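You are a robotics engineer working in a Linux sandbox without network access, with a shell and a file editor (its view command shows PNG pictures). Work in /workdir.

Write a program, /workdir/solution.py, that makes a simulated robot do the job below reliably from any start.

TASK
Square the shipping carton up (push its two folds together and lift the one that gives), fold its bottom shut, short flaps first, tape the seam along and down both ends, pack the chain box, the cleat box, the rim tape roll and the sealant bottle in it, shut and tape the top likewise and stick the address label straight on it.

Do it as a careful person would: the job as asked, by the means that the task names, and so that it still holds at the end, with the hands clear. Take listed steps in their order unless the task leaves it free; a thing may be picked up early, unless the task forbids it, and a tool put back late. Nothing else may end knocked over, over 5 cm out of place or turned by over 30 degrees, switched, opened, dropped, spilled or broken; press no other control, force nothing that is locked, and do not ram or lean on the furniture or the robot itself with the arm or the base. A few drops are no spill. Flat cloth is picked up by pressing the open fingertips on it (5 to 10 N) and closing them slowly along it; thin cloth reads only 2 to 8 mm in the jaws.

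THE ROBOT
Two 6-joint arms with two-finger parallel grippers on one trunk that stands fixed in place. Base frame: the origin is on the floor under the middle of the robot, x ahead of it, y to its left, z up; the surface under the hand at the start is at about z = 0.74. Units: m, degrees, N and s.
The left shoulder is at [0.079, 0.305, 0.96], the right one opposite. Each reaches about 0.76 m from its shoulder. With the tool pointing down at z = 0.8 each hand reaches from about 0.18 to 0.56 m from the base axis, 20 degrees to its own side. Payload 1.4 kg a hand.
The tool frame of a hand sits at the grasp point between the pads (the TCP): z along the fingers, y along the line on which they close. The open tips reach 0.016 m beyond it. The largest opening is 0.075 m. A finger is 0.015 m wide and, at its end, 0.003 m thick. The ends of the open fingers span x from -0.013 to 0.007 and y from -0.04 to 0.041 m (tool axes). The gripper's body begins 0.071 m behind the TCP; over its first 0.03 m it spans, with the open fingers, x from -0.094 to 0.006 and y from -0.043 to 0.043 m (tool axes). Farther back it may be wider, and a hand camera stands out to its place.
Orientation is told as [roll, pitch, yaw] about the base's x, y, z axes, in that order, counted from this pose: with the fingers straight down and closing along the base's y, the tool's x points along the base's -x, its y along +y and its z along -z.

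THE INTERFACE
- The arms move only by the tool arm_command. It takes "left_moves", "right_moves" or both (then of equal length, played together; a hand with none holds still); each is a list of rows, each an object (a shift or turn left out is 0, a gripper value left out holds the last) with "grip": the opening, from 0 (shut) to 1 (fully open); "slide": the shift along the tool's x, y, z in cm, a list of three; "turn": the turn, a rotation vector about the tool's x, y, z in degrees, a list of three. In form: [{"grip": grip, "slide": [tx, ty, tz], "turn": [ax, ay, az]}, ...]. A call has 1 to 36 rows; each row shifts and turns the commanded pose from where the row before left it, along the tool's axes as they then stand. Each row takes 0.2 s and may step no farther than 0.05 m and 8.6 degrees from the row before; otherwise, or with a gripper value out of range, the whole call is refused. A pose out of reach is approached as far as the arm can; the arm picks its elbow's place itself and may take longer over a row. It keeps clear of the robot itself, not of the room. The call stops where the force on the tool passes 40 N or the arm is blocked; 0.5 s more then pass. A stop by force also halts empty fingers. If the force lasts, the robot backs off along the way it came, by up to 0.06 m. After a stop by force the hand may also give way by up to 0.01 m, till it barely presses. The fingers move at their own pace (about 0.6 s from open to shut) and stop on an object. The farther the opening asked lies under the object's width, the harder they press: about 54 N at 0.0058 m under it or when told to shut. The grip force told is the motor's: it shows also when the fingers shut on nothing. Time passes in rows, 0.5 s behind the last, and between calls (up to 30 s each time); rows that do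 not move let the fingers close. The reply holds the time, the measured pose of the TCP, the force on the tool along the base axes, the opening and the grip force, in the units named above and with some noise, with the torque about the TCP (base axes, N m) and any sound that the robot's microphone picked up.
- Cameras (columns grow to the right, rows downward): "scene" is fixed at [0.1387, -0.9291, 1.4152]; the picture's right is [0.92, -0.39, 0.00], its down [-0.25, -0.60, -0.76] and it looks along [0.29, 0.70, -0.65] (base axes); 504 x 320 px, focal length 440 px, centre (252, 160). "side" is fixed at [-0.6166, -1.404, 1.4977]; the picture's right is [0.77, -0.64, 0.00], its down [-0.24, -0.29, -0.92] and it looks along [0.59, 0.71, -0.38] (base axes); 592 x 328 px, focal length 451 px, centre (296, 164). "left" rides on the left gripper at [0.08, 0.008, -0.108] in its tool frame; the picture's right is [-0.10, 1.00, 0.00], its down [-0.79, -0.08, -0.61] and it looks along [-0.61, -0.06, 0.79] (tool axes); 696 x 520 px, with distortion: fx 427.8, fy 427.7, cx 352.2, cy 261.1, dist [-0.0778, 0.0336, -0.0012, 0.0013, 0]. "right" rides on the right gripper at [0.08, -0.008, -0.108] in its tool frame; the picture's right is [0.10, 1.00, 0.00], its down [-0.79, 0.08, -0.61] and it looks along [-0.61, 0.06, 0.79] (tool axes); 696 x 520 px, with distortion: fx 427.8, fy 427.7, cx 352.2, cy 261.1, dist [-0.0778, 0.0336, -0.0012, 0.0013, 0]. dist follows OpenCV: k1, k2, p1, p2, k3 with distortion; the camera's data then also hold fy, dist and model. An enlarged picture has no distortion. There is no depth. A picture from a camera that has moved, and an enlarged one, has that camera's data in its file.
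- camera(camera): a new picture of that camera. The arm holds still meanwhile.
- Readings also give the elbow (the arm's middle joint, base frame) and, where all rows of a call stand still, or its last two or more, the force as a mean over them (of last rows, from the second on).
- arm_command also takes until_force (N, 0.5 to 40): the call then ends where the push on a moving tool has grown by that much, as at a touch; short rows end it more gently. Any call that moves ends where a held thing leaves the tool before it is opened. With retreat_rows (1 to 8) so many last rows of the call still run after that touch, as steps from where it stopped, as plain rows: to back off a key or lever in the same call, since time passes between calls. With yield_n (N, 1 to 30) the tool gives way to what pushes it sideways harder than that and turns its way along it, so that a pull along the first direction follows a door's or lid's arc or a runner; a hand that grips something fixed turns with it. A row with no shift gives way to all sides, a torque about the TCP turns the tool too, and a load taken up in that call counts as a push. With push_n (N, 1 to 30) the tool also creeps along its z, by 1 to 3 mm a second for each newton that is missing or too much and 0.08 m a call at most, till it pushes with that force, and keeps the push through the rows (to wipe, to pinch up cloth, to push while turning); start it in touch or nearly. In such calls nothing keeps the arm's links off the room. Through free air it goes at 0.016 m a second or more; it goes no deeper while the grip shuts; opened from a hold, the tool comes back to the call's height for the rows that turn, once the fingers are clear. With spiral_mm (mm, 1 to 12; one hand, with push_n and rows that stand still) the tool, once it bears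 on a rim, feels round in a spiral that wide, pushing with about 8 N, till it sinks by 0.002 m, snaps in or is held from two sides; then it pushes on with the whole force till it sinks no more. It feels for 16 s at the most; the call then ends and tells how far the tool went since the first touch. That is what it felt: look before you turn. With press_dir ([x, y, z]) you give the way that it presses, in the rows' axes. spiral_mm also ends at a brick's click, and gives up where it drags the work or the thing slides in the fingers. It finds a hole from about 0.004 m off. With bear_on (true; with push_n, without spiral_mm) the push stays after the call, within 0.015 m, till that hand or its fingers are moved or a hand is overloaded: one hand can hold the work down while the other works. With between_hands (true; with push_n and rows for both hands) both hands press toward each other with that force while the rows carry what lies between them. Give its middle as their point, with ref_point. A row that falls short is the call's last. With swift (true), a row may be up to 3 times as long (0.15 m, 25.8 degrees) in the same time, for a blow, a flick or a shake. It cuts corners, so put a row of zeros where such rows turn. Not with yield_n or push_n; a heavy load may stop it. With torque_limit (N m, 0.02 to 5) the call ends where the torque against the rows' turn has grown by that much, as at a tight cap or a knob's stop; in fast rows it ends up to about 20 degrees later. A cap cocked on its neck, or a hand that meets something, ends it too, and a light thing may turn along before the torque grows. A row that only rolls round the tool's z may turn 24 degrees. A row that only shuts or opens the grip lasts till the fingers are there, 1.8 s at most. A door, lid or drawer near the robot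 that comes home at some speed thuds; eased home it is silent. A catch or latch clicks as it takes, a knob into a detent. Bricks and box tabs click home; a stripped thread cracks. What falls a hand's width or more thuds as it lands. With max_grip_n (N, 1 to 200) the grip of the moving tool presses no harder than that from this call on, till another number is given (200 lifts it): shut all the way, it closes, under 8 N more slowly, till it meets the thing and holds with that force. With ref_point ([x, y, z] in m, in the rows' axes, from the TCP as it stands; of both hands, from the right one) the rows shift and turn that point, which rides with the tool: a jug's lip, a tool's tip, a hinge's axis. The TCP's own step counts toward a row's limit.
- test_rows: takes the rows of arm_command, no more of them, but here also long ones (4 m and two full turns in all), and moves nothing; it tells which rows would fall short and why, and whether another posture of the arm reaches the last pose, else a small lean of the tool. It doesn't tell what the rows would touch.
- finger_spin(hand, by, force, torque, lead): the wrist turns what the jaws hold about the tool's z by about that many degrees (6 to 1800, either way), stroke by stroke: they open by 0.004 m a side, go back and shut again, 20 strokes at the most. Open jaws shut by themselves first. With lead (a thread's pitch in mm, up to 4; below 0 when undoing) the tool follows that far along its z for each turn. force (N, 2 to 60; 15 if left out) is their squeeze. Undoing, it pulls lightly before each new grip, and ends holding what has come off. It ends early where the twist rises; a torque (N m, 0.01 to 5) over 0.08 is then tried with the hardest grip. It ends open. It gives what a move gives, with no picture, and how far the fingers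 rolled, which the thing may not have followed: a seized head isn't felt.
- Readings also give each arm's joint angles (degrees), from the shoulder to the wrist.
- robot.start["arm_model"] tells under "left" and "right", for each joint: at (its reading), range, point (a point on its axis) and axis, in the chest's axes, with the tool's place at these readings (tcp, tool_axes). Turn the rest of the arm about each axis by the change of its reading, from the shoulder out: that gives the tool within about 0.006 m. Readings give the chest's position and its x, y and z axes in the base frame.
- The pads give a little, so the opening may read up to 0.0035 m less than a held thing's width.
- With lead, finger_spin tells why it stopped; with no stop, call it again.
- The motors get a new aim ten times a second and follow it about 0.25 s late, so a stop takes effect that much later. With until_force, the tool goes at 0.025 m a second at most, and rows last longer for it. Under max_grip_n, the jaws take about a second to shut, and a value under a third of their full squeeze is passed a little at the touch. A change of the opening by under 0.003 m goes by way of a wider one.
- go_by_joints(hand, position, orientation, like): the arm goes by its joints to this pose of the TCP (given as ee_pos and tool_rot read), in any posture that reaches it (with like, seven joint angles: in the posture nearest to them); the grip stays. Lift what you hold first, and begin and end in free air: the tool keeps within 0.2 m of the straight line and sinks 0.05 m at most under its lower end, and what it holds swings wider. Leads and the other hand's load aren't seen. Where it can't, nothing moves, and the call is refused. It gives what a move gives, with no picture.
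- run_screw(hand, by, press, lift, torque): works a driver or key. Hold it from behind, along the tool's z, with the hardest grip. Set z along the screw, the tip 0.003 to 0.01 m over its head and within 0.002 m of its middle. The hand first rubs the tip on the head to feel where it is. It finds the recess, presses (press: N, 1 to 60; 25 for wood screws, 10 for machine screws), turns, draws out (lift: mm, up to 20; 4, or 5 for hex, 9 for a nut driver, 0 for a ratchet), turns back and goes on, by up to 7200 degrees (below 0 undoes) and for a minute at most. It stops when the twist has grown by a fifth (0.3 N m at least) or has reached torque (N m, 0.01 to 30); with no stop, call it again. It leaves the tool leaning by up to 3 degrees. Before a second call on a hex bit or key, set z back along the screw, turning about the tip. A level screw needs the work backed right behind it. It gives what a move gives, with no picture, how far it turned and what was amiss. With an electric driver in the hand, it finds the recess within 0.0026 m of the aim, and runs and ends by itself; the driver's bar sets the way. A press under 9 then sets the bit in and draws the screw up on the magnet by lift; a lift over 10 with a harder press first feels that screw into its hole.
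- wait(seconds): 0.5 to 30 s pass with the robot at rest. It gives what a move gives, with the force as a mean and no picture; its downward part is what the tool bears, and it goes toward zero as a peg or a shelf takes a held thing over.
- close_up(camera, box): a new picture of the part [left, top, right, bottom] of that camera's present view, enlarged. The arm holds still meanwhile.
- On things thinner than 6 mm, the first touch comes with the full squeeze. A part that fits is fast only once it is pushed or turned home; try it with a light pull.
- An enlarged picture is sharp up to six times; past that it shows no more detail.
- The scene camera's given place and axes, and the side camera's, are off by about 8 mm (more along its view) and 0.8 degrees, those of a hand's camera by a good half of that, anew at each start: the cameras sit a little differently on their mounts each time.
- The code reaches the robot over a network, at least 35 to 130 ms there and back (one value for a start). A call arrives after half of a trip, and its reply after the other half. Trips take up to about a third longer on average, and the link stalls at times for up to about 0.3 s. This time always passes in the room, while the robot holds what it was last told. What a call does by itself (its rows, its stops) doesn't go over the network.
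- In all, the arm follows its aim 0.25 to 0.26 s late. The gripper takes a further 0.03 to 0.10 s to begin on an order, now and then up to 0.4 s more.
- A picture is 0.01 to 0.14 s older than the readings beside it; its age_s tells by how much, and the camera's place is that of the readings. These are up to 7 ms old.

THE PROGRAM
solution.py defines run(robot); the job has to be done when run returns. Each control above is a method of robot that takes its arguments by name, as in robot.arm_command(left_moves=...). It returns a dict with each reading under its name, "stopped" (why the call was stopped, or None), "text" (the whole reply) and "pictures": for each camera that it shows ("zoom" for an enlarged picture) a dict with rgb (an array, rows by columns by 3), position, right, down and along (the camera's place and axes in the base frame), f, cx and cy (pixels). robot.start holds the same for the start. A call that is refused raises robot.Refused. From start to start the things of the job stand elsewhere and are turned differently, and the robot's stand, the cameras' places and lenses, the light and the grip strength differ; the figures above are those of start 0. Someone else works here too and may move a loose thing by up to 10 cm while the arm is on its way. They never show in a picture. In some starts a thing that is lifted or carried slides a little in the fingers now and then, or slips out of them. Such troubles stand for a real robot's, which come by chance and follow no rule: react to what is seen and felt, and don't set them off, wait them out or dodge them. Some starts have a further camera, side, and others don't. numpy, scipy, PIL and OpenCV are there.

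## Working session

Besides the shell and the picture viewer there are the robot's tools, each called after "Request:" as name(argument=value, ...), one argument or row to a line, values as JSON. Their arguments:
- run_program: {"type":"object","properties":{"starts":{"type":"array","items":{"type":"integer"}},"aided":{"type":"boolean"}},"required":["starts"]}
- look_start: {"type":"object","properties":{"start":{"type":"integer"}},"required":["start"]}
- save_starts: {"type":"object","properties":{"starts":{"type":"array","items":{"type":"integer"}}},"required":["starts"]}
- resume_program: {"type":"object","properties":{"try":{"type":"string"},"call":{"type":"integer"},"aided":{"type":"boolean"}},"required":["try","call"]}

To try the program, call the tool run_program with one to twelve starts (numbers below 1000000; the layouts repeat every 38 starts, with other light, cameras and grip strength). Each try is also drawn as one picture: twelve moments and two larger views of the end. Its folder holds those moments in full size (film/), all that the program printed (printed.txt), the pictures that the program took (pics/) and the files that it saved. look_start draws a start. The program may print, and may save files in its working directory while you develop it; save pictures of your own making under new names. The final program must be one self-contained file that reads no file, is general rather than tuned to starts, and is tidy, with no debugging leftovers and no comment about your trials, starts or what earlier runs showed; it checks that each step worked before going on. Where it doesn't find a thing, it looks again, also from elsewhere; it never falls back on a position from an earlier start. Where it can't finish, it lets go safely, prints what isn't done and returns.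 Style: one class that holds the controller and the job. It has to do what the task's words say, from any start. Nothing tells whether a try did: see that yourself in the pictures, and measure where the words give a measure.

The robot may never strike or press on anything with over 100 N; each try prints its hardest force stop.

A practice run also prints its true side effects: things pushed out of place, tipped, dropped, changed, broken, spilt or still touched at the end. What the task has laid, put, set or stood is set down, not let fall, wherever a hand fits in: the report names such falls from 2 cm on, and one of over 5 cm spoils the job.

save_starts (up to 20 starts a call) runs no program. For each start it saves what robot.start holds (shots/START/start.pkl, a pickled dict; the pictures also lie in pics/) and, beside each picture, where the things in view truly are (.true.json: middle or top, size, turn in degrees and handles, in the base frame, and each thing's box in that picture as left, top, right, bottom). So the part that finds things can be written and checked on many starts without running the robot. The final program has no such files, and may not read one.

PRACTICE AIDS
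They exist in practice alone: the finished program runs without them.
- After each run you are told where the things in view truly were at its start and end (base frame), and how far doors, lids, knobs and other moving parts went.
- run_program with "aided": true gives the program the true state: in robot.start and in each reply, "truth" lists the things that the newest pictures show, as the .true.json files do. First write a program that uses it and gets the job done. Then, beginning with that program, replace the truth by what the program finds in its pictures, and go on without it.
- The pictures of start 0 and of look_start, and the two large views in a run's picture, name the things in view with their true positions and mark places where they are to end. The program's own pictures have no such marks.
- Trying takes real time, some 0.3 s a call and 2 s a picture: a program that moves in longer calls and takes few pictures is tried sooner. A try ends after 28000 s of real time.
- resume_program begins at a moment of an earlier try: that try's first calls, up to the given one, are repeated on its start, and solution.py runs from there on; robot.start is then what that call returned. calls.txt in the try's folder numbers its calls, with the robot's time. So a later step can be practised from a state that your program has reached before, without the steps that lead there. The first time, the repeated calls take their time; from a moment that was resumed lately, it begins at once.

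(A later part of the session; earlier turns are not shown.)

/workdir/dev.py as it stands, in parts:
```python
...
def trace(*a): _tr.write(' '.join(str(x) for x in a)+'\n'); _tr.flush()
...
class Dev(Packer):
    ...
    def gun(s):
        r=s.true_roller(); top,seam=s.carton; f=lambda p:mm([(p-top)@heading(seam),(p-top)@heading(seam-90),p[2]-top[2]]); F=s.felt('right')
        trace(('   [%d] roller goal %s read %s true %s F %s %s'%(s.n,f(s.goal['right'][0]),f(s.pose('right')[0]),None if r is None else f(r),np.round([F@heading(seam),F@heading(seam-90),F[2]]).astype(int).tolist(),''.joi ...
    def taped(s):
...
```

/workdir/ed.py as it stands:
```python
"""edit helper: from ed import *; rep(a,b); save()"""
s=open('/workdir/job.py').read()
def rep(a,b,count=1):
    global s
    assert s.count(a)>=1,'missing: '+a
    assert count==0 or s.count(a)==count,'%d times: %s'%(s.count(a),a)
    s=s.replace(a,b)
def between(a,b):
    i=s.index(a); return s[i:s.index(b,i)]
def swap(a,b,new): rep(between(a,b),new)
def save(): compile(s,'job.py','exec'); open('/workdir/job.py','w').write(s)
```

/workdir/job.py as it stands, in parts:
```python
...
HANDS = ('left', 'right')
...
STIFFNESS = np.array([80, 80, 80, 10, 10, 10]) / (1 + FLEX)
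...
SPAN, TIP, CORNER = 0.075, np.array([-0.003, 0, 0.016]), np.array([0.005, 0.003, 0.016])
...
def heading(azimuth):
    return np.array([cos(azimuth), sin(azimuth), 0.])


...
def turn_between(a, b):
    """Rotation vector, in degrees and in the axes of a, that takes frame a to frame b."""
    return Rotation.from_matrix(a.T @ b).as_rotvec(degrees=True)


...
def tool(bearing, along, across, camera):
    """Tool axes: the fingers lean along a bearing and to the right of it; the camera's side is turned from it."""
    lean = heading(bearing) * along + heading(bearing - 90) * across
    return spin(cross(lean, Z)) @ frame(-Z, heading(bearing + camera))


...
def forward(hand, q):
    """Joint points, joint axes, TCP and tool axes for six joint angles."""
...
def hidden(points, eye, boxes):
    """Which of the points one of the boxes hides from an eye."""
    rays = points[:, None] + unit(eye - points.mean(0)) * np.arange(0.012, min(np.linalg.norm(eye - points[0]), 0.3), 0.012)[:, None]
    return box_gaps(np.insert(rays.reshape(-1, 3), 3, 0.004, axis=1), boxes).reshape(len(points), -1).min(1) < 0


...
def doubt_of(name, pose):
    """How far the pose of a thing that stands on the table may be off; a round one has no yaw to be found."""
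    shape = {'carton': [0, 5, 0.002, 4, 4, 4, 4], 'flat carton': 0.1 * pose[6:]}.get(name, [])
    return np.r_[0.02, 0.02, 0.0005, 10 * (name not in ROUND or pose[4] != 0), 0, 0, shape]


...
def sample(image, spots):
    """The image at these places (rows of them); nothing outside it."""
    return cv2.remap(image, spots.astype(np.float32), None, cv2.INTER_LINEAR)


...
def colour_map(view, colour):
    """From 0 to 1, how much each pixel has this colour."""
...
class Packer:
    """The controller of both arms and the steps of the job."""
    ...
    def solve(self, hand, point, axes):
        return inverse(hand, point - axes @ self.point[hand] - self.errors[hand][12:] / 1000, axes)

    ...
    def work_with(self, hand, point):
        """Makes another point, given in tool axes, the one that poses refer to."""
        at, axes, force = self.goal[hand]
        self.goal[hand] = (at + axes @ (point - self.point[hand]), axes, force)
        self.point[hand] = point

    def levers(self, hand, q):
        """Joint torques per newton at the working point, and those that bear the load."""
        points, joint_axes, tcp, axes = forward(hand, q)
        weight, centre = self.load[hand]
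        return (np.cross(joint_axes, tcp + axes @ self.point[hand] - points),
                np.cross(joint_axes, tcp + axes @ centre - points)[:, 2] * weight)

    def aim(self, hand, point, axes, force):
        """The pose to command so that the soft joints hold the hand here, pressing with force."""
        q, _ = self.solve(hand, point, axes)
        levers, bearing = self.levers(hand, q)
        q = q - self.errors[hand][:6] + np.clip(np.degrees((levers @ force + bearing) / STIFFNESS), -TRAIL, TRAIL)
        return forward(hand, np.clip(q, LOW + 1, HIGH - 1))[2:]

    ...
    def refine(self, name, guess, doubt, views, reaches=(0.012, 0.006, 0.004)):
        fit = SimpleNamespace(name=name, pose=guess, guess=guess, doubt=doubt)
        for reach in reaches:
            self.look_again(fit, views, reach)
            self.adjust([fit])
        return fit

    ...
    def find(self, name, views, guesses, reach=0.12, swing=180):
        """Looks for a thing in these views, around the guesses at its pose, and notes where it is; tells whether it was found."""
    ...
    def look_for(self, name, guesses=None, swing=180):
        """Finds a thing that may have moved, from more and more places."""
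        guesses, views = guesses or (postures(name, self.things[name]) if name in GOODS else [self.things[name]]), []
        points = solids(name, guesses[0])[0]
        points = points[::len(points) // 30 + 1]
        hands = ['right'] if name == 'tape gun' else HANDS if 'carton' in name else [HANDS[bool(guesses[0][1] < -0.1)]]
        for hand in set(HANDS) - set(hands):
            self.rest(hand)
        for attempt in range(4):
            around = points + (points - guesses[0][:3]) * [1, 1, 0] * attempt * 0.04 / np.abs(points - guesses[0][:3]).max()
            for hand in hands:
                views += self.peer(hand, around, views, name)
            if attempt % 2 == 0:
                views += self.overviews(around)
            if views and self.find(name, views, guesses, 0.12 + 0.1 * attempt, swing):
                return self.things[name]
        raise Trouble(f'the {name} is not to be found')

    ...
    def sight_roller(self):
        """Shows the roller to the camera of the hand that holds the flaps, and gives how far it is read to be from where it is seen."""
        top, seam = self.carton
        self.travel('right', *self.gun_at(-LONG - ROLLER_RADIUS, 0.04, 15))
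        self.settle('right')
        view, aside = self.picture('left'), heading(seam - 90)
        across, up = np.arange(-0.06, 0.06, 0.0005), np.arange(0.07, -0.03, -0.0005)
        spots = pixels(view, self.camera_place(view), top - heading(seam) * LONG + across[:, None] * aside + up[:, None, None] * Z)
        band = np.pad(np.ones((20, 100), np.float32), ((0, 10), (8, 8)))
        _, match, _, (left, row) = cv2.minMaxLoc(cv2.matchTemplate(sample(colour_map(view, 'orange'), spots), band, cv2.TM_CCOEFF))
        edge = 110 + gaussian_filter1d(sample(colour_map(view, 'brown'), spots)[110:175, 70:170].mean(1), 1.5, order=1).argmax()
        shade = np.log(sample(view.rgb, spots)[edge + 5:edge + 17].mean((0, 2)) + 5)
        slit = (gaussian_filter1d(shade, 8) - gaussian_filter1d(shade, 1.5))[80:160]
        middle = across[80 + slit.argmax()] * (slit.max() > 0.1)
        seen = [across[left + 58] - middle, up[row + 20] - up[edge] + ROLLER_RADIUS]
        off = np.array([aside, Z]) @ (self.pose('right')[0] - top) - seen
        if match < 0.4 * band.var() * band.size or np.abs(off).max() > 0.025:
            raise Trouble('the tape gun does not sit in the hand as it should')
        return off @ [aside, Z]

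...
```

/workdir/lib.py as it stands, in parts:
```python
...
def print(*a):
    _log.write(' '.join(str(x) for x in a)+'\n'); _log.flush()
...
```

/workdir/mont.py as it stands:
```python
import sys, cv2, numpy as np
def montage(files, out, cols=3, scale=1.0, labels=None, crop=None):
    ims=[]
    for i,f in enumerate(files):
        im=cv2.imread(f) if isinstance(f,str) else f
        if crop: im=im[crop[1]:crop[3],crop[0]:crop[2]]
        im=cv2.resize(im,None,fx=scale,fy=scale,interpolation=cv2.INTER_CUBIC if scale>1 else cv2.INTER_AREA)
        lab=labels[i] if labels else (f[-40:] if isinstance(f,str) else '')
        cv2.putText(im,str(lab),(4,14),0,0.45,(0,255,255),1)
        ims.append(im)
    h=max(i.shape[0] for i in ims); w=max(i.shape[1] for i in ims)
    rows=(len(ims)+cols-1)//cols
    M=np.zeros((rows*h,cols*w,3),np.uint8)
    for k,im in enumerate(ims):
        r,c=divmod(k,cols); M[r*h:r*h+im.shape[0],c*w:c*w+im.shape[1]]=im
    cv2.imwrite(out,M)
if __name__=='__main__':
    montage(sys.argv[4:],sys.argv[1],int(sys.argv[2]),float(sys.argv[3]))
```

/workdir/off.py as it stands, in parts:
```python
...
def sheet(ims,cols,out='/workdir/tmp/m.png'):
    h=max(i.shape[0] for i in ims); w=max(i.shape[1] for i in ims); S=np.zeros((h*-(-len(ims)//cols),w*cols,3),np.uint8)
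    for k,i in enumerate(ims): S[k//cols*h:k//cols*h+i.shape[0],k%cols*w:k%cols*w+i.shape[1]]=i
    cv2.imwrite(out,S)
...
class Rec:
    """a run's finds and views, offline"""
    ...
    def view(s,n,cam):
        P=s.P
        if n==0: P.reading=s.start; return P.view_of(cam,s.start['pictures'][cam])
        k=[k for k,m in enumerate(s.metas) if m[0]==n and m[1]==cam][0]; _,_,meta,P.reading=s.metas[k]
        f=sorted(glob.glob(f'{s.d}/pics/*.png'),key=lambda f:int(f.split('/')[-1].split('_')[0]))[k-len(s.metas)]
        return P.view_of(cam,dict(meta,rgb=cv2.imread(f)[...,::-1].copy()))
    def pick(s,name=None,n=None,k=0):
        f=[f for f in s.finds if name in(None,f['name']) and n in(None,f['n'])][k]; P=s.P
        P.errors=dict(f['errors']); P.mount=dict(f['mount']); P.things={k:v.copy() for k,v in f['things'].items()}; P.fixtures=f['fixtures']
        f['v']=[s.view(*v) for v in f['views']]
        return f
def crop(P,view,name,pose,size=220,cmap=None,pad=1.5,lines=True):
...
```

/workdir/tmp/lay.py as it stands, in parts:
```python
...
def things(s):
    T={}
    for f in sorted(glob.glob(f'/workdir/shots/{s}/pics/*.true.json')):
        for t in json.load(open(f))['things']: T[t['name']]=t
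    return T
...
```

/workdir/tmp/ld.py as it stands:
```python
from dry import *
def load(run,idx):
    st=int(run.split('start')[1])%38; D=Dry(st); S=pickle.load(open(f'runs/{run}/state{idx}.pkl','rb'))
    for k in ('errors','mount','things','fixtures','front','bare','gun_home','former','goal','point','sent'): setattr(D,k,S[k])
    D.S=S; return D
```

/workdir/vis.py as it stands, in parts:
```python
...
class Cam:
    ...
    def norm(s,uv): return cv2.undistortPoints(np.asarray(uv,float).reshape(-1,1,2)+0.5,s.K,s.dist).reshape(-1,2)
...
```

```bash
cd /workdir && cat > tmp/d1.py <<'EOF'
from off import *
R=Rec('078_start101'); n='sealant bottle'; f=R.pick(n,732); P=R.P; pose=f['guesses'][0]; print(pose,[v.camera for v in f['v']])
fit=P.refine(n,pose,doubt_of(n,pose),f['v']); print(fit.pose,fit.share)
ims=[crop(P,v,n,fit.pose,180) for v in f['v']]+[crop(P,v,n,fit.pose,180,'green',lines=False) for v in f['v']]
sheet([i if i is not None else np.zeros((180,180,3),np.uint8) for i in ims],7)
EOF
./py tmp/d1.py; sed -n '/^def colour_map/,/^class /p' job.py;  awk '/== 11 /,/== 12/' runs/078_start95/trace.txt | grep -B7 -A1 TROUBLE | cut -c1-150
```

```text
[ 0.3569  0.2371  0.777  45.2032  0.      0.    ] ['left', 'scene', 'side', 'left', 'left', 'scene', 'side']
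[ 0.3574  0.2369  0.7765 45.2032  0.      0.    ] 0.43109540636042404
def colour_map(view, colour):
    """From 0 to 1, how much each pixel has this colour."""
    if colour == 'black':
        return np.clip(1.3 - 1.3 * view.rgb.mean(2, dtype=np.float32) / view.brightness, 0, 1)
    if colour == 'white':
        return np.clip(0.5 + np.log(view.rgb.mean(2, dtype=np.float32) / view.brightness + 0.01), 0, 1)
    hue, leeway, half = COLOURS[colour]
    red, blue = view.tint.astype(np.float32)
    along, aside = red * float(cos(hue)) + blue * float(sin(hue)), blue * float(cos(hue)) - red * float(sin(hue))
    return np.clip(along / (2 * half), 0, 1) * np.clip(3 - 2.5 * np.abs(aside) / (np.abs(along) * float(np.radians(leeway)) + 0.03), 0, 1)


Trouble = RuntimeError


class Packer:
   [630] found carton 4v 0.92/434 u0.3 [404 -161 742] 133 [-3 -1 0 -2 0 0] err [3 -1 0] -0.1
   [636] found sealant bottle 3v 0.99/139 u0.4 [328 78 777] 30  err [2 0 0] 0.0
   take right sealant bottle [327, 79, 803] open 38 worth 6.0
   [640] take:666 |r [330 77 855] e[4 -2 2] a1 F[0 0 -1] w38
   [642] take:670 |r [331 81 825] e[4 -2 2] a1 F[0 0 -1] w38
   [643] take:671 |r [328 82 823] e[0 0 -1] a1 F[0 0 -1] w38
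   [644] take:672 |r [327 83 801] e[0 0 -2] a0 F[0 0 0] w38
   !! TROUBLE ['pack:1520', 'take:673', 'grip:571', 'act:532']
   [646] at |l [52 580 977] e[0 0 0] a0 F[0 0 0] w75 |r [329 86 805] e[0 0 0] a0 F[0 0 0] w20
```

View /workdir/tmp/m.png

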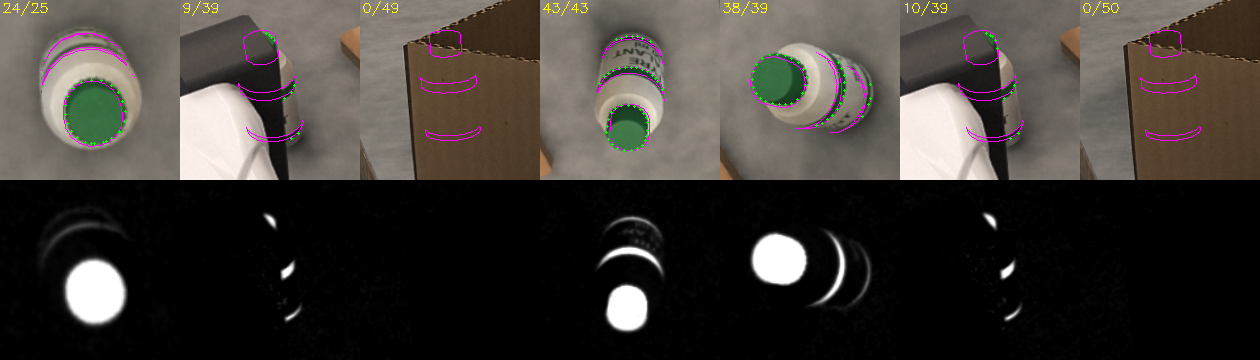

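```bash
cd /workdir && cat > e1.py <<'EOF'
from ed import *
rep("min(np.linalg.norm(eye - points[0]), 0.3), 0.012)","min(np.linalg.norm(eye - points[0]), 0.5), 0.012)")
rep('''            if views and self.find(name, views, guesses, 0.12 + 0.1 * attempt, swing):
                return self.things[name]
''','''            for some in [views] + [[view for view in views if view.camera in HANDS]] * (attempt % 2):
                if some and self.find(name, some, guesses, 0.12 + 0.1 * attempt, swing):
                    return self.things[name]
''')
save()
EOF
python3 e1.py; awk '/== 14 /,0' runs/078_start101/trace.txt | grep -v 'travel\|found\|take\|put\|B=\|T=' | cut -c1-135 | sed 's/roller goal//' | head -75
```

```text
== 14 tape the top [call 924, t 1917, real 1645, cpu 161]
   [939] pass_yard:1549 |r [405 -533 823] e[3 2 -1] a0 F[-1 -1 1] w22
   [942] hold_down:1603 |l [370 -120 926] e[-2 0 2] a1 F[0 0 -1] w53 l94 r93 b53 f53
   [943] hold_down:1604 |l [376 -123 861] e[3 -3 7] a1 F[2 -2 -15] w52 l94 r93 b90 f90
   [945] sight_roller:1624 |r [494 -238 888] e[6 2 2] a0 F[0 0 0] w22
   [946] sight_roller:1625 |r [489 -239 887] e[0 1 1] a1 F[0 0 0] w22
   [947] sight match 0.86 seen [9, 37] off [-8, 4] edge -1 slit 0.10 at -11
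   [947]  [-117 0 40] read [-116 1 41] true [-118 -4 42] F [0 0 0] 
   [948]  [-143 -8 -40] read [-141 -4 -37] true [-142 -8 -37] F [0 0 0] 
   [949]  [-123 -8 -39] read [-125 -4 -38] true [-126 -8 -37] F [0 -1 1] 
   [950]  [-118 -11 -40] read [-117 -4 -37] true [-118 -9 -38] F [5 -1 1]  rip
   [951]  [-117 -13 -23] read [-118 -5 -24] true [-118 -10 -24] F [6 -2 2]  rip
   [952]  [-118 -14 -4] read [-118 -8 -4] true [-118 -12 -5] F [5 -1 2]  rip
   [953]  [-118 -14 2] read [-116 -6 5] true [-116 -10 5] F [5 -1 0]  rip
   [954]  [-118 -16 0] read [-111 -2 11] true [-110 -7 10] F [4 0 -1] 
   [955]  [-118 -19 -6] read [-112 0 10] true [-111 -6 9] F [4 0 -2] 
   [956]  [-118 -24 -11] read [-112 0 11] true [-112 -4 9] F [3 0 -3] 
   [957]  [-123 -29 -13] read [-124 -22 -8] true [-125 -26 -7] F [0 0 -1] 
   [958]  [-124 -20 15] read [-127 -16 18] true [-128 -21 19] F [0 0 0] 
   [959]  [-88 -15 17] read [-91 -10 22] true [-91 -16 23] F [0 0 0] 
   [960]  [-87 -14 12] read [-87 -12 16] true [-87 -17 15] F [0 1 -5] 
   [961]  [-88 -12 18] read [-89 -11 17] true [-88 -16 15] F [0 0 -7] 
   [962]  [-95 -10 17] read [-91 -10 18] true [-90 -15 15] F [0 1 -8] 
   [963]  [-102 -8 18] read [-94 -7 17] true [-92 -11 15] F [-1 0 -8] 
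   [964]  [-85 -9 17] read [-92 -7 17] true [-92 -12 15] F [1 -1 -6] 
   [965]  [-58 -9 17] read [-69 -10 17] true [-68 -16 15] F [1 0 -6] 
   [966]  [-53 -8 22] read [-53 -5 23] true [-53 -10 24] F [0 0 0] 
   [967]  [-122 -10 23] read [-120 -6 25] true [-120 -10 26] F [0 0 0] 
   [968]  [-122 -11 -21] read [-123 -6 -15] true [-122 -9 -15] F [-1 1 -2]  snap
   [969]  [-122 -12 -24] read [-122 -7 -19] true [-122 -11 -18] F [0 1 -1] 
   [970]  [-118 -12 -24] read [-117 -8 -23] true [-118 -12 -23] F [2 0 0] 
   [971]  [-118 -12 1] read [-116 -4 6] true [-115 -9 5] F [5 0 -1]  rip
   [972]  [-123 -14 -1] read [-122 -9 3] true [-122 -13 4] F [0 0 -1] 
   [973]  [-125 -14 19] read [-124 -9 22] true [-123 -13 23] F [0 0 0] 
   [974]  [-90 -13 19] read [-93 -8 23] true [-94 -12 24] F [0 0 0] 
   [975]  [-88 -13 19] read [-91 -8 22] true [-90 -13 23] F [0 0 0] 
   [976]  [-87 -13 14] read [-87 -9 16] true [-89 -15 15] F [0 0 -4] 
   [977]  [-89 -12 17] read [-88 -10 17] true [-87 -15 15] F [0 0 -7] 
   [978]  [-96 -11 17] read [-90 -10 17] true [-88 -14 15] F [0 0 -7] 
   [979]  [-106 -10 17] read [-95 -7 18] true [-94 -11 15] F [-1 0 -8] 
   [980]  [-88 -11 18] read [-92 -6 17] true [-91 -12 15] F [0 -1 -6] 
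   [981]  [-61 -12 17] read [-71 -10 17] true [-69 -16 15] F [1 0 -6] 
   [982]  [-54 -11 22] read [-52 -10 20] true [-53 -15 21] F [0 0 1] 
   [983]  [-123 -10 25] read [-121 -5 27] true [-120 -10 28] F [0 0 -1] 
   [984]  [-124 -11 -20] read [-124 -5 -15] true [-125 -9 -14] F [0 0 -1]  snap
   [985]  [-123 -13 -23] read [-123 -8 -21] true [-124 -11 -20] F [0 0 0] 
   [986]  [-118 -13 -23] read [-117 -8 -20] true [-118 -13 -20] F [2 0 -1] 
   [987]  [-118 -13 2] read [-116 -4 6] true [-114 -9 6] F [5 -1 1]  rip
   [988]  [-123 -16 1] read [-122 -11 4] true [-122 -15 5] F [0 0 0] 
   [989]  [-125 -14 20] read [-124 -9 23] true [-123 -13 24] F [0 0 0] 
   [990]  [-91 -13 19] read [-91 -8 21] true [-92 -14 22] F [0 0 0] 
   [991]  [-89 -13 15] read [-88 -10 16] true [-89 -16 15] F [0 0 -4] 
   [992]  [-90 -11 17] read [-90 -9 17] true [-88 -15 15] F [0 0 -7] 
   [993]  [-96 -11 17] read [-92 -9 17] true [-89 -14 15] F [0 0 -7] 
   [994]  [-107 -10 17] read [-95 -7 17] true [-94 -11 15] F [-1 0 -8] 
   [995]  [-88 -11 17] read [-92 -7 17] true [-91 -12 15] F [0 -1 -6] 
   [996]  [-60 -11 17] read [-73 -10 17] true [-73 -15 15] F [1 -1 -5]  rip
   [997]  [-32 -10 17] read [-43 -10 17] true [-43 -16 15] F [1 -1 -6]  rip
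   [998] lift_off:1619 |l [375 -124 891] e[0 0 -5] a0 F[-1 1 2] w53
   [1000] brace:1614 |l [447 -119 885] e[-1 -2 5] a1 F[0 0 0]
   [1001] brace:1615 |l [449 -118 859] e[1 -1 4] a1 F[0 0 -14]
   [1002]  [10 -9 17] read [1 -10 17] true [1 -16 15] F [1 0 -6] 
   [1003]  [45 -7 17] read [37 -12 17] true [36 -17 15] F [1 -1 -6] 
   [1004]  [79 -5 17] read [71 -11 14] true [70 -15 14] F [2 -1 -5]  snap rip
   !! TROUBLE ['tape:1760', 'lay_strip:1717', 'unrolls:1673']
   [1004] at |l [448 -119 859] e[1 -2 4] a1 F[0 0 -14] |r [350 -112 860] e[2 -10 -2] a2 F[-2 0 -5] w22 // heard: snap rip
Trying to tape the top: the tape has torn
   [1005] let_go:1852 |l [446 -120 855] e[-2 -1 -4] a1 F[0 1 0] |r [352 -109 860] e[2 3 0] a0 F[-2 0 1] w22
   [1006] back_off:1847 |l [448 -121 886] e[-1 -2 -3] a0 F[0 1 0]
   [1007] back_off:1847 |l [447 -120 917] e[-2 -1 -2] a0 F[0 0 0]
   [1008] back_off:1847 |l [448 -120 945] e[0 -2 -4] a1 F[0 0 1]
   [1009] back_off:1847 |l [447 -120 977] e[-2 -1 -2] a0 F[0 1 0]
   [1010] back_off:1847 |r [352 -109 890] e[2 4 0] a1 F[-2 0 1] w22
   [1011] back_off:1847 |r [353 -109 919] e[3 3 -2] a0 F[-4 0 2] w22
   [1012] back_off:1847 |r [353 -110 951] e[3 2 0] a1 F[-2 0 1] w22 // heard: snap
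```

```bash
cd /workdir && awk '/== 14 /,0' runs/078_start101/trace.txt | grep  'roller goal\|sight\|TROUBLE' | cut -c1-135 | sed 's/roller goal//; s/read \[[^]]*\]//; s/   //' | awk '/TROUBLE/{n++} n==1' | head -48;  awk '/== 6 /,/== 7/' runs/078_start101/trace.txt | grep  'roller goal\|sight\|TROUBLE' | cut -c1-135 | sed 's/roller goal//; s/read \[[^]]*\]//; s/   //' | head -22
```

```text
!! TROUBLE ['tape:1760', 'lay_strip:1717', 'unrolls:1673']
[1059] sight_roller:1624 |r [492 -238 889] e[4 2 3] a0 F[0 0 0] w22
[1060] sight_roller:1625 |r [489 -240 886] e[2 0 0] a0 F[0 0 0] w22
[1061] sight match 0.86 seen [8, 34] off [-7, 6] edge 4 slit 0.19 at -11
[1061]  [-117 0 40]  true [-118 -5 43] F [0 -1 0] 
[1062]  [-144 -7 -38]  true [-142 -8 -31] F [0 1 -1] 
[1063]  [-123 -7 -37]  true [-129 -6 -32] F [0 -1 1] 
[1064]  [-117 -10 -39]  true [-117 -9 -33] F [5 -1 0]  rip
[1065]  [-120 -12 -22]  true [-120 -13 -21] F [5 -1 1] 
[1066]  [-119 -12 -2]  true [-120 -13 -1] F [5 -1 2]  rip
[1067]  [-120 -11 4]  true [-111 -6 10] F [5 -1 0]  rip
[1068]  [-120 -15 1]  true [-70 3 16] F [1 -1 -4]  rip
[1069]  [-120 -25 -6]  true [-60 0 17] F [1 0 -5] 
[1070]  [-120 -28 -11]  true [-61 2 17] F [0 0 -7] 
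[1071]  [-125 -28 -11]  true [-129 -27 -4] F [0 0 0]  rip snap
[1072]  [-126 -19 17]  true [-130 -22 24] F [0 0 0] 
[1073]  [-90 -14 19]  true [-93 -16 25] F [0 0 0] 
[1074]  [-89 -12 16]  true [-88 -20 15] F [0 0 -3] 
[1075]  [-92 -8 20]  true [-88 -19 15] F [0 0 -2] 
[1076]  [-94 -4 20]  true [-90 -17 15] F [0 1 -7] 
[1077]  [-102 -2 15]  true [-94 -10 15] F [0 1 -8]  rip
[1078]  [-87 -4 16]  true [-93 -11 15] F [0 0 -6] 
[1079]  [-61 -6 15]  true [-72 -16 15] F [1 -1 -6] 
[1080]  [-53 -5 20]  true [-56 -10 23] F [0 -1 1] 
[1081]  [-122 -7 22]  true [-122 -9 27] F [0 0 0] 
[1082]  [-122 -9 -23]  true [-124 -8 -16] F [0 0 -1]  snap
[1083]  [-124 -11 -25]  true [-125 -10 -18] F [0 0 -1] 
[1084]  [-119 -12 -26]  true [-121 -13 -23] F [3 -1 1] 
[1085]  [-120 -12 -2]  true [-121 -13 -1] F [5 -1 1]  rip
[1086]  [-120 -11 1]  true [-116 -9 7] F [5 -1 0]  rip
[1087]  [-120 -14 -2]  true [-114 -5 9] F [4 -1 -1] 
[1088]  [-120 -19 -6]  true [-113 -5 9] F [4 -1 -2] 
[1089]  [-125 -23 -11]  true [-127 -22 -3] F [0 0 -1] 
[1090]  [-126 -17 13]  true [-129 -20 20] F [0 0 0] 
[1091]  [-89 -13 15]  true [-92 -14 20] F [0 -1 1] 
[1092]  [-89 -12 12]  true [-90 -16 15] F [0 0 -4] 
[1093]  [-90 -11 15]  true [-90 -15 15] F [0 0 -7] 
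[1094]  [-97 -10 15]  true [-91 -15 15] F [0 0 -7] 
[1095]  [-107 -8 15]  true [-95 -12 15] F [-1 0 -8] 
[1096]  [-88 -9 15]  true [-93 -13 15] F [1 -1 -6] 
[1097]  [-61 -9 15]  true [-74 -17 15] F [1 -1 -5] 
[1098]  [-53 -7 20]  true [-57 -10 23] F [0 -1 1] 
[1099]  [-122 -9 21]  true [-123 -11 26] F [0 0 0] 
[1100]  [-122 -10 -23]  true [-124 -11 -15] F [0 0 -1]  snap
[1101]  [-122 -11 -26]  true [-124 -11 -19] F [0 0 -1] 
[1102]  [-118 -12 -26]  true [-121 -12 -22] F [3 -1 1] 
[1103]  [-120 -12 0]  true [-120 -12 3] F [5 -1 1]  rip
[1104]  [-125 -12 1]  true [-126 -12 5] F [0 -1 1]  rip
[377] sight_roller:1624 |r [505 -222 962] e[4 2 1] a1 F[0 0 0] w22
[378] sight_roller:1625 |r [500 -225 960] e[-1 -1 -1] a0 F[0 0 0] w22
[379] sight match 0.81 seen [-1, 40] off [0, -1] edge -7 slit 0.18 at 0
[379]  [-117 0 40]  true [-115 -6 39] F [0 0 0] 
[380]  [-144 0 -45]  true [-141 1 -40] F [0 0 0] 
[381]  [-124 0 -44]  true [-126 -1 -43] F [0 -1 1] 
[382]  [-117 -2 -44]  true [-117 -2 -42] F [5 0 0]  rip
[383]  [-119 -3 -28]  true [-117 -7 -29] F [5 0 0]  rip
[384]  [-119 -1 -8]  true [-115 -6 -11] F [5 0 0]  rip
[385]  [-119 1 -1]  true [-117 -6 -4] F [5 0 0] 
[386]  [-124 2 0]  true [-121 -1 1] F [0 0 0] 
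[387]  [-126 1 20]  true [-124 2 22] F [0 -1 0] 
[388]  [-91 -2 18]  true [-92 -3 19] F [0 -1 0] 
[389]  [-90 -3 13]  true [-87 -5 14] F [0 0 -3]  rip
[390]  [-90 -3 13]  true [-89 -3 14] F [0 0 -8] 
[391]  [-80 -3 17]  true [-87 -5 14] F [1 -1 -6] 
[392]  [-55 -4 16]  true [-67 -9 14] F [1 -1 -6]  rip
[393]  [-30 -1 16]  true [-41 -7 14] F [1 -1 -6]  rip
[398]  [12 0 16]  true [2 -7 14] F [1 -1 -5]  rip rip
[399]  [47 1 16]  true [40 -7 13] F [1 0 -7]  rip rip
[400]  [78 2 15]  true [68 -6 14] F [1 -1 -5]  rip rip
[401]  [110 4 13]  true [100 -2 14] F [2 -1 -6]  rip rip
```

```bash
cd /workdir && cat > tmp/st.py <<'EOF'
import re,sys,glob,numpy as np
rows=[]
for d in sorted(sum((glob.glob(f'runs/{r}_start*') for r in sys.argv[1:]),[])):
    t=open(d+'/trace.txt').read()
    for m in re.finditer(r'\[(\d+)\] sight match (\S+) seen \[(-?\d+), (-?\d+)\] off \[(-?\d+), (-?\d+)\] edge (-?\d+) slit (\S+) at (-?\d+)\n.*read \[(-?\d+) (-?\d+) (-?\d+)\] true \[(-?\d+) (-?\d+) (-?\d+)\]',t):
        n,match,sy,sz,oy,oz,edge,slit,at,rx,ry,rz,tx,ty,tz=map(float,m.groups())
        rows.append((ty-ry,tz-rz,ty-sy,tz-sz,ty-sy-at*(slit>.1),tz-sz-edge))
        print(d[5:].replace('_start',':'),int(n),'m%.2f'%match,'read err',int(ty-ry),int(tz-rz),'| seen err',int(ty-sy),int(tz-sz),'| raw',int(ty-sy-at*(slit>.1)),int(tz-sz-edge),'edge',int(edge),'slit',slit,int(at))
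r=np.array(rows); print(np.median(r,0),r.std(0).round(1),np.median(np.abs(r-np.median(r,0)),0))
EOF
python3 tmp/st.py 077 078; sed -n '/def sight_roller/,/def /p' dev.py | head -20
```

```text
077:58 296 m0.87 read err -4 -2 | seen err -4 -1 | raw -2 6 edge -7 slit 0.22 -2
077:58 761 m0.88 read err -5 0 | seen err -2 1 | raw -1 7 edge -6 slit 0.27 -1
077:60 315 m0.79 read err 0 5 | seen err -8 -1 | raw -2 7 edge -8 slit 0.19 -6
077:60 735 m0.87 read err 2 3 | seen err -3 -1 | raw 0 6 edge -7 slit 0.21 -3
077:65 271 m0.88 read err -7 4 | seen err -9 0 | raw -7 6 edge -6 slit 0.25 -2
077:67 303 m0.88 read err -6 0 | seen err -6 0 | raw -2 8 edge -8 slit 0.3 -4
077:69 340 m0.75 read err 1 4 | seen err -4 -1 | raw -3 6 edge -7 slit 0.19 -1
077:69 755 m0.81 read err 0 2 | seen err -3 0 | raw -2 6 edge -6 slit 0.27 -1
077:77 292 m0.88 read err -5 3 | seen err -5 -1 | raw -2 5 edge -6 slit 0.2 -3
077:77 739 m0.87 read err -4 2 | seen err -2 0 | raw -1 5 edge -5 slit 0.24 -1
077:81 426 m0.83 read err -12 -2 | seen err -11 -2 | raw -10 3 edge -5 slit 0.2 -1
077:81 871 m0.81 read err -8 2 | seen err -10 -1 | raw -10 3 edge -4 slit 0.16 0
077:83 295 m0.84 read err -11 -2 | seen err -7 1 | raw -5 10 edge -9 slit 0.16 -2
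077:83 745 m0.90 read err -10 -3 | seen err -7 1 | raw -4 9 edge -8 slit 0.15 -3
077:85 321 m0.82 read err -6 2 | seen err -7 -1 | raw -4 6 edge -7 slit 0.27 -3
077:85 781 m0.89 read err -4 1 | seen err -5 1 | raw 0 6 edge -5 slit 0.27 -5
077:93 318 m0.84 read err -7 4 | seen err -8 0 | raw -5 8 edge -8 slit 0.23 -3
077:93 760 m0.88 read err -6 2 | seen err -12 8 | raw -4 8 edge 0 slit 0.19 -8
078:100 326 m0.81 read err -3 2 | seen err -6 0 | raw 0 8 edge -8 slit 0.23 -6
078:101 379 m0.81 read err -5 0 | seen err -5 -1 | raw -5 6 edge -7 slit 0.18 0
078:101 947 m0.86 read err -5 1 | seen err -13 5 | raw -13 6 edge -1 slit 0.1 -11
078:101 1061 m0.86 read err -6 3 | seen err -13 9 | raw -2 5 edge 4 slit 0.19 -11
078:101 1172 m0.79 read err 0 4 | seen err -23 8 | raw -11 4 edge 4 slit 0.16 -12
078:101 1280 m0.86 read err -4 6 | seen err -17 8 | raw -4 5 edge 3 slit 0.14 -13
078:102 357 m0.74 read err 3 4 | seen err -27 -1 | raw -26 4 edge -5 slit 0.34 -1
078:102 441 m0.87 read err -9 2 | seen err -2 -1 | raw -7 4 edge -5 slit 0.25 5
078:102 949 m0.85 read err -2 3 | seen err -7 1 | raw -9 5 edge -4 slit 0.22 2
078:103 331 m0.86 read err -7 -1 | seen err -9 0 | raw -5 7 edge -7 slit 0.27 -4
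078:103 887 m0.89 read err -6 2 | seen err -11 0 | raw -8 6 edge -6 slit 0.28 -3
078:104 361 m0.88 read err -13 4 | seen err -9 0 | raw -5 7 edge -7 slit 0.25 -4
078:104 827 m0.89 read err -10 2 | seen err -6 1 | raw -3 7 edge -6 slit 0.27 -3
078:105 302 m0.87 read err -3 2 | seen err -7 0 | raw -2 7 edge -7 slit 0.22 -5
078:105 776 m0.88 read err -3 4 | seen err -5 1 | raw 0 7 edge -6 slit 0.22 -5
078:106 317 m0.86 read err -8 3 | seen err -9 0 | raw -7 8 edge -8 slit 0.23 -2
078:108 343 m0.88 read err -8 3 | seen err -3 0 | raw -2 7 edge -7 slit 0.34 -1
078:108 883 m0.87 read err -5 4 | seen err -6 2 | raw -7 8 edge -6 slit 0.34 1
078:108 962 m0.88 read err -6 2 | seen err -1 3 | raw -1 6 edge -3 slit 0.01 0
078:119 313 m0.83 read err -9 2 | seen err -7 -2 | raw -5 4 edge -6 slit 0.17 -2
078:119 763 m0.75 read err -1 0 | seen err -19 -2 | raw -21 4 edge -6 slit 0.2 2
078:94 289 m0.87 read err -8 2 | seen err -8 1 | raw -6 6 edge -5 slit 0.3 -2
078:94 762 m0.87 read err -5 2 | seen err -11 2 | raw -9 7 edge -5 slit 0.26 -2
078:95 314 m0.84 read err -9 3 | seen err -4 0 | raw -6 7 edge -7 slit 0.22 2
078:95 816 m0.90 read err -9 0 | seen err -2 1 | raw -2 8 edge -7 slit 0.28 0
078:97 268 m0.83 read err -9 0 | seen err -2 -1 | raw -5 5 edge -6 slit 0.24 3
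078:97 730 m0.88 read err -10 1 | seen err 0 0 | raw -1 5 edge -5 slit 0.23 1
[-6.  2. -7.  0. -4.  6.] [3.7 2.  5.5 2.7 5.1 1.5] [2. 1. 3. 1. 2. 1.]
    def sight_roller(s):
        def tracer(f,ev,arg):
```

```bash
cd /workdir && python3 mont.py tmp/m.png 5 1 runs/078_start102/sight357.png runs/078_start119/sight763.png runs/078_start101/sight947.png runs/078_start101/sight1172.png runs/078_start97/sight730.png; grep -A16 'def sight_roller' dev.py | cut -c1-260
```

```text
    def sight_roller(s):
        def tracer(f,ev,arg):
            if f.f_code.co_name!='sight_roller' or 'job.py' not in f.f_code.co_filename: return None
            if ev=='return' and 'off' in f.f_locals:
                L=f.f_locals; log('   [%d] sight match %.2f seen %s off %s edge %s slit %.2f at %s'%(s.n,L['match']/L['band'].var()/L['band'].size,mm(L['seen']),mm(L['off']),mm(L['up'][L['edge']]),L['slit'].max(),mm(L['middle']))); s.gun()
                cv2.imwrite('sight%d.png'%s.n,sample(L['view'].rgb,L['spots'])[...,::-1])
            return tracer
        sys.settrace(tracer)
        try: return super().sight_roller()
        finally: sys.settrace(None)

def layout(robot):
    import json,glob
    c=[t for t in robot.start['truth'] if t['name']=='shipping carton'][0]['centre']
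    def d(n):
        t=[t for t in json.load(open(f'/workdir/shots/{n}/pics/000_scene.true.json'))['things'] if t['name']=='shipping carton'][0]
        return np.linalg.norm(np.array(t['centre'])-c)
```

View /workdir/tmp/m.png

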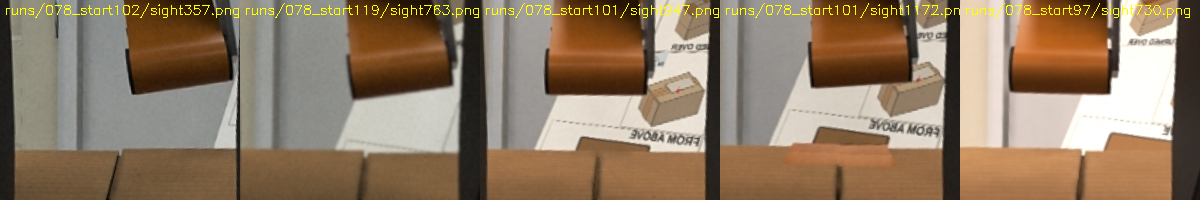

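```bash
cd /workdir && cat > e1.py <<'EOF'
from ed import *
rep("edge = 110 + gaussian_filter1d(sample(colour_map(view, 'brown'), spots)[110:175, 70:170].mean(1), 1.5, order=1).argmax()",
    "edge = 146 + gaussian_filter1d(sample(colour_map(view, 'brown'), spots)[:, 70:170].mean(1), 1.5, order=1)[146:160].argmax()")
save()
EOF
python3 e1.py; cat > tmp/f1.py <<'EOF'
from ld import *
for run,idx in (('078_start108',14),('078_start108',6),('078_start97',14),('078_start97',6),('078_start104',14)):
    D=load(run,idx); top,seam=D.carton; out=[]
    for at,axes,F in ((top + Z * 0.008 + heading(seam) * 0.05, tool(seam, -40, 0, 0),-(Z + heading(seam) / 7) * 14-heading(seam)*3),(top + Z * 0.009 + heading(seam - 90) * 0.056, tool(seam, -37, -37, 0),-Z*14)):
        D.work_with('left',TIP); q,m=D.solve('left',at,axes); t,A=Packer.aim(D,'left',at,axes,F)
        out+=[np.round(q),np.round(np.degrees(D.levers('left',q)[0]@F/STIFFNESS),1),'%.0fmm %.0fdeg'%(1000*np.linalg.norm(t-forward('left',q)[2]),np.linalg.norm(turn_between(axes,A)))]
    print(run,idx,np.round(top,3),'%.0f'%seam,*out)
EOF
./py tmp/f1.py; grep -B14 'TROUBLE.*lay_strip' runs/078_start108/trace.txt | cut -c1-150 | sed 's/roller goal//'; sed -n '904,905p' runs/078_start108/calls.txt
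```

```text
078_start108 14 [ 0.403 -0.173  0.846] 138 [ 58.  37.  90.  14. 100.  12.] [-0.5  5.5  2.9  4.4 -0.5 -0. ] 88mm 15deg [37. 50. 74. 16. 53.  9.] [ 0.   6.2  3.9  9.1  7.6 -2. ] 121mm 21deg
078_start108 6 [ 0.401 -0.154  0.921] 135 [55. 28. 87. 26. 97.  8.] [-0.3  5.6  3.3  4.5 -0.3  0. ] 86mm 16deg [35. 46. 64. 34. 50.  4.] [ 0.   6.1  3.9  7.9  8.3 -2. ] 110mm 20deg
078_start97 14 [ 0.408 -0.159  0.846] 135 [55. 34. 95. 11. 96.  7.] [-0.3  5.3  2.8  4.5 -0.3 -0. ] 77mm 13deg [35. 52. 70. 22. 49.  3.] [ 0.   6.2  3.8  7.7  8.4 -2. ] 104mm 19deg
078_start97 6 [ 0.402 -0.153  0.921] 137 [56. 27. 88. 26. 98. 10.] [-0.4  5.5  3.2  4.4 -0.4 -0. ] 78mm 14deg [35. 43. 69. 30. 51.  6.] [ 0.   6.   4.   8.3  8.  -2. ] 102mm 19deg
078_start104 14 [ 0.405 -0.152  0.846] 134 [53. 33. 95. 13. 94.  5.] [-0.2  5.4  2.8  4.5 -0.2  0. ] 83mm 13deg [33. 54. 65. 27. 48.  1.] [ 0.   6.2  3.8  7.1  8.7 -2. ] 111mm 19deg
   [889]  [-124 -2 -30] read [-124 -1 -32] true [-119 -4 -30] F [5 -1 1]  rip
   [890]  [-124 -1 -8] read [-125 -1 -13] true [-118 -4 -10] F [5 -1 2]  rip
   [891]  [-125 -1 -1] read [-125 0 -6] true [-118 -4 -3] F [5 -1 2] 
   [892]  [-130 -1 0] read [-134 -1 1] true [-130 -3 4] F [0 0 0] 
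   [893]  [-129 -1 19] read [-134 0 19] true [-130 -3 22] F [0 -1 0] 
   [894]  [-93 -1 18] read [-101 0 19] true [-97 -3 22] F [0 -1 1] 
   [895]  [-91 -1 12] read [-98 -1 14] true [-94 -5 15] F [0 0 -4]  rip
   [896]  [-90 -1 12] read [-100 -1 16] true [-93 -4 15] F [0 0 -7] 
   [897]  [-78 -1 16] read [-95 -2 15] true [-89 -7 15] F [1 -1 -5] 
   [898]  [-54 0 15] read [-71 -4 15] true [-66 -8 15] F [1 -1 -5]  rip
   [899]  [-31 2 15] read [-50 -1 15] true [-46 -6 15] F [2 -1 -5]  rip
   [900] lift_off:1619 |l [367 -149 883] e[-1 -1 -12] a1 F[-2 2 3] w53
   [902] brace:1614 |l [437 -134 875] e[-3 -3 -5] a0 F[0 2 1]
   [903] brace:1615 |l [442 -138 860] e[2 -7 5] a1 F[0 1 -14]
   !! TROUBLE ['tape:1760', 'lay_strip:1717', 'unrolls:1671', 'roll:1666', 'lead:1647', 'move:524', 'act:532']
904 1943.9 s arm_command
905 1945.5 s wait
```

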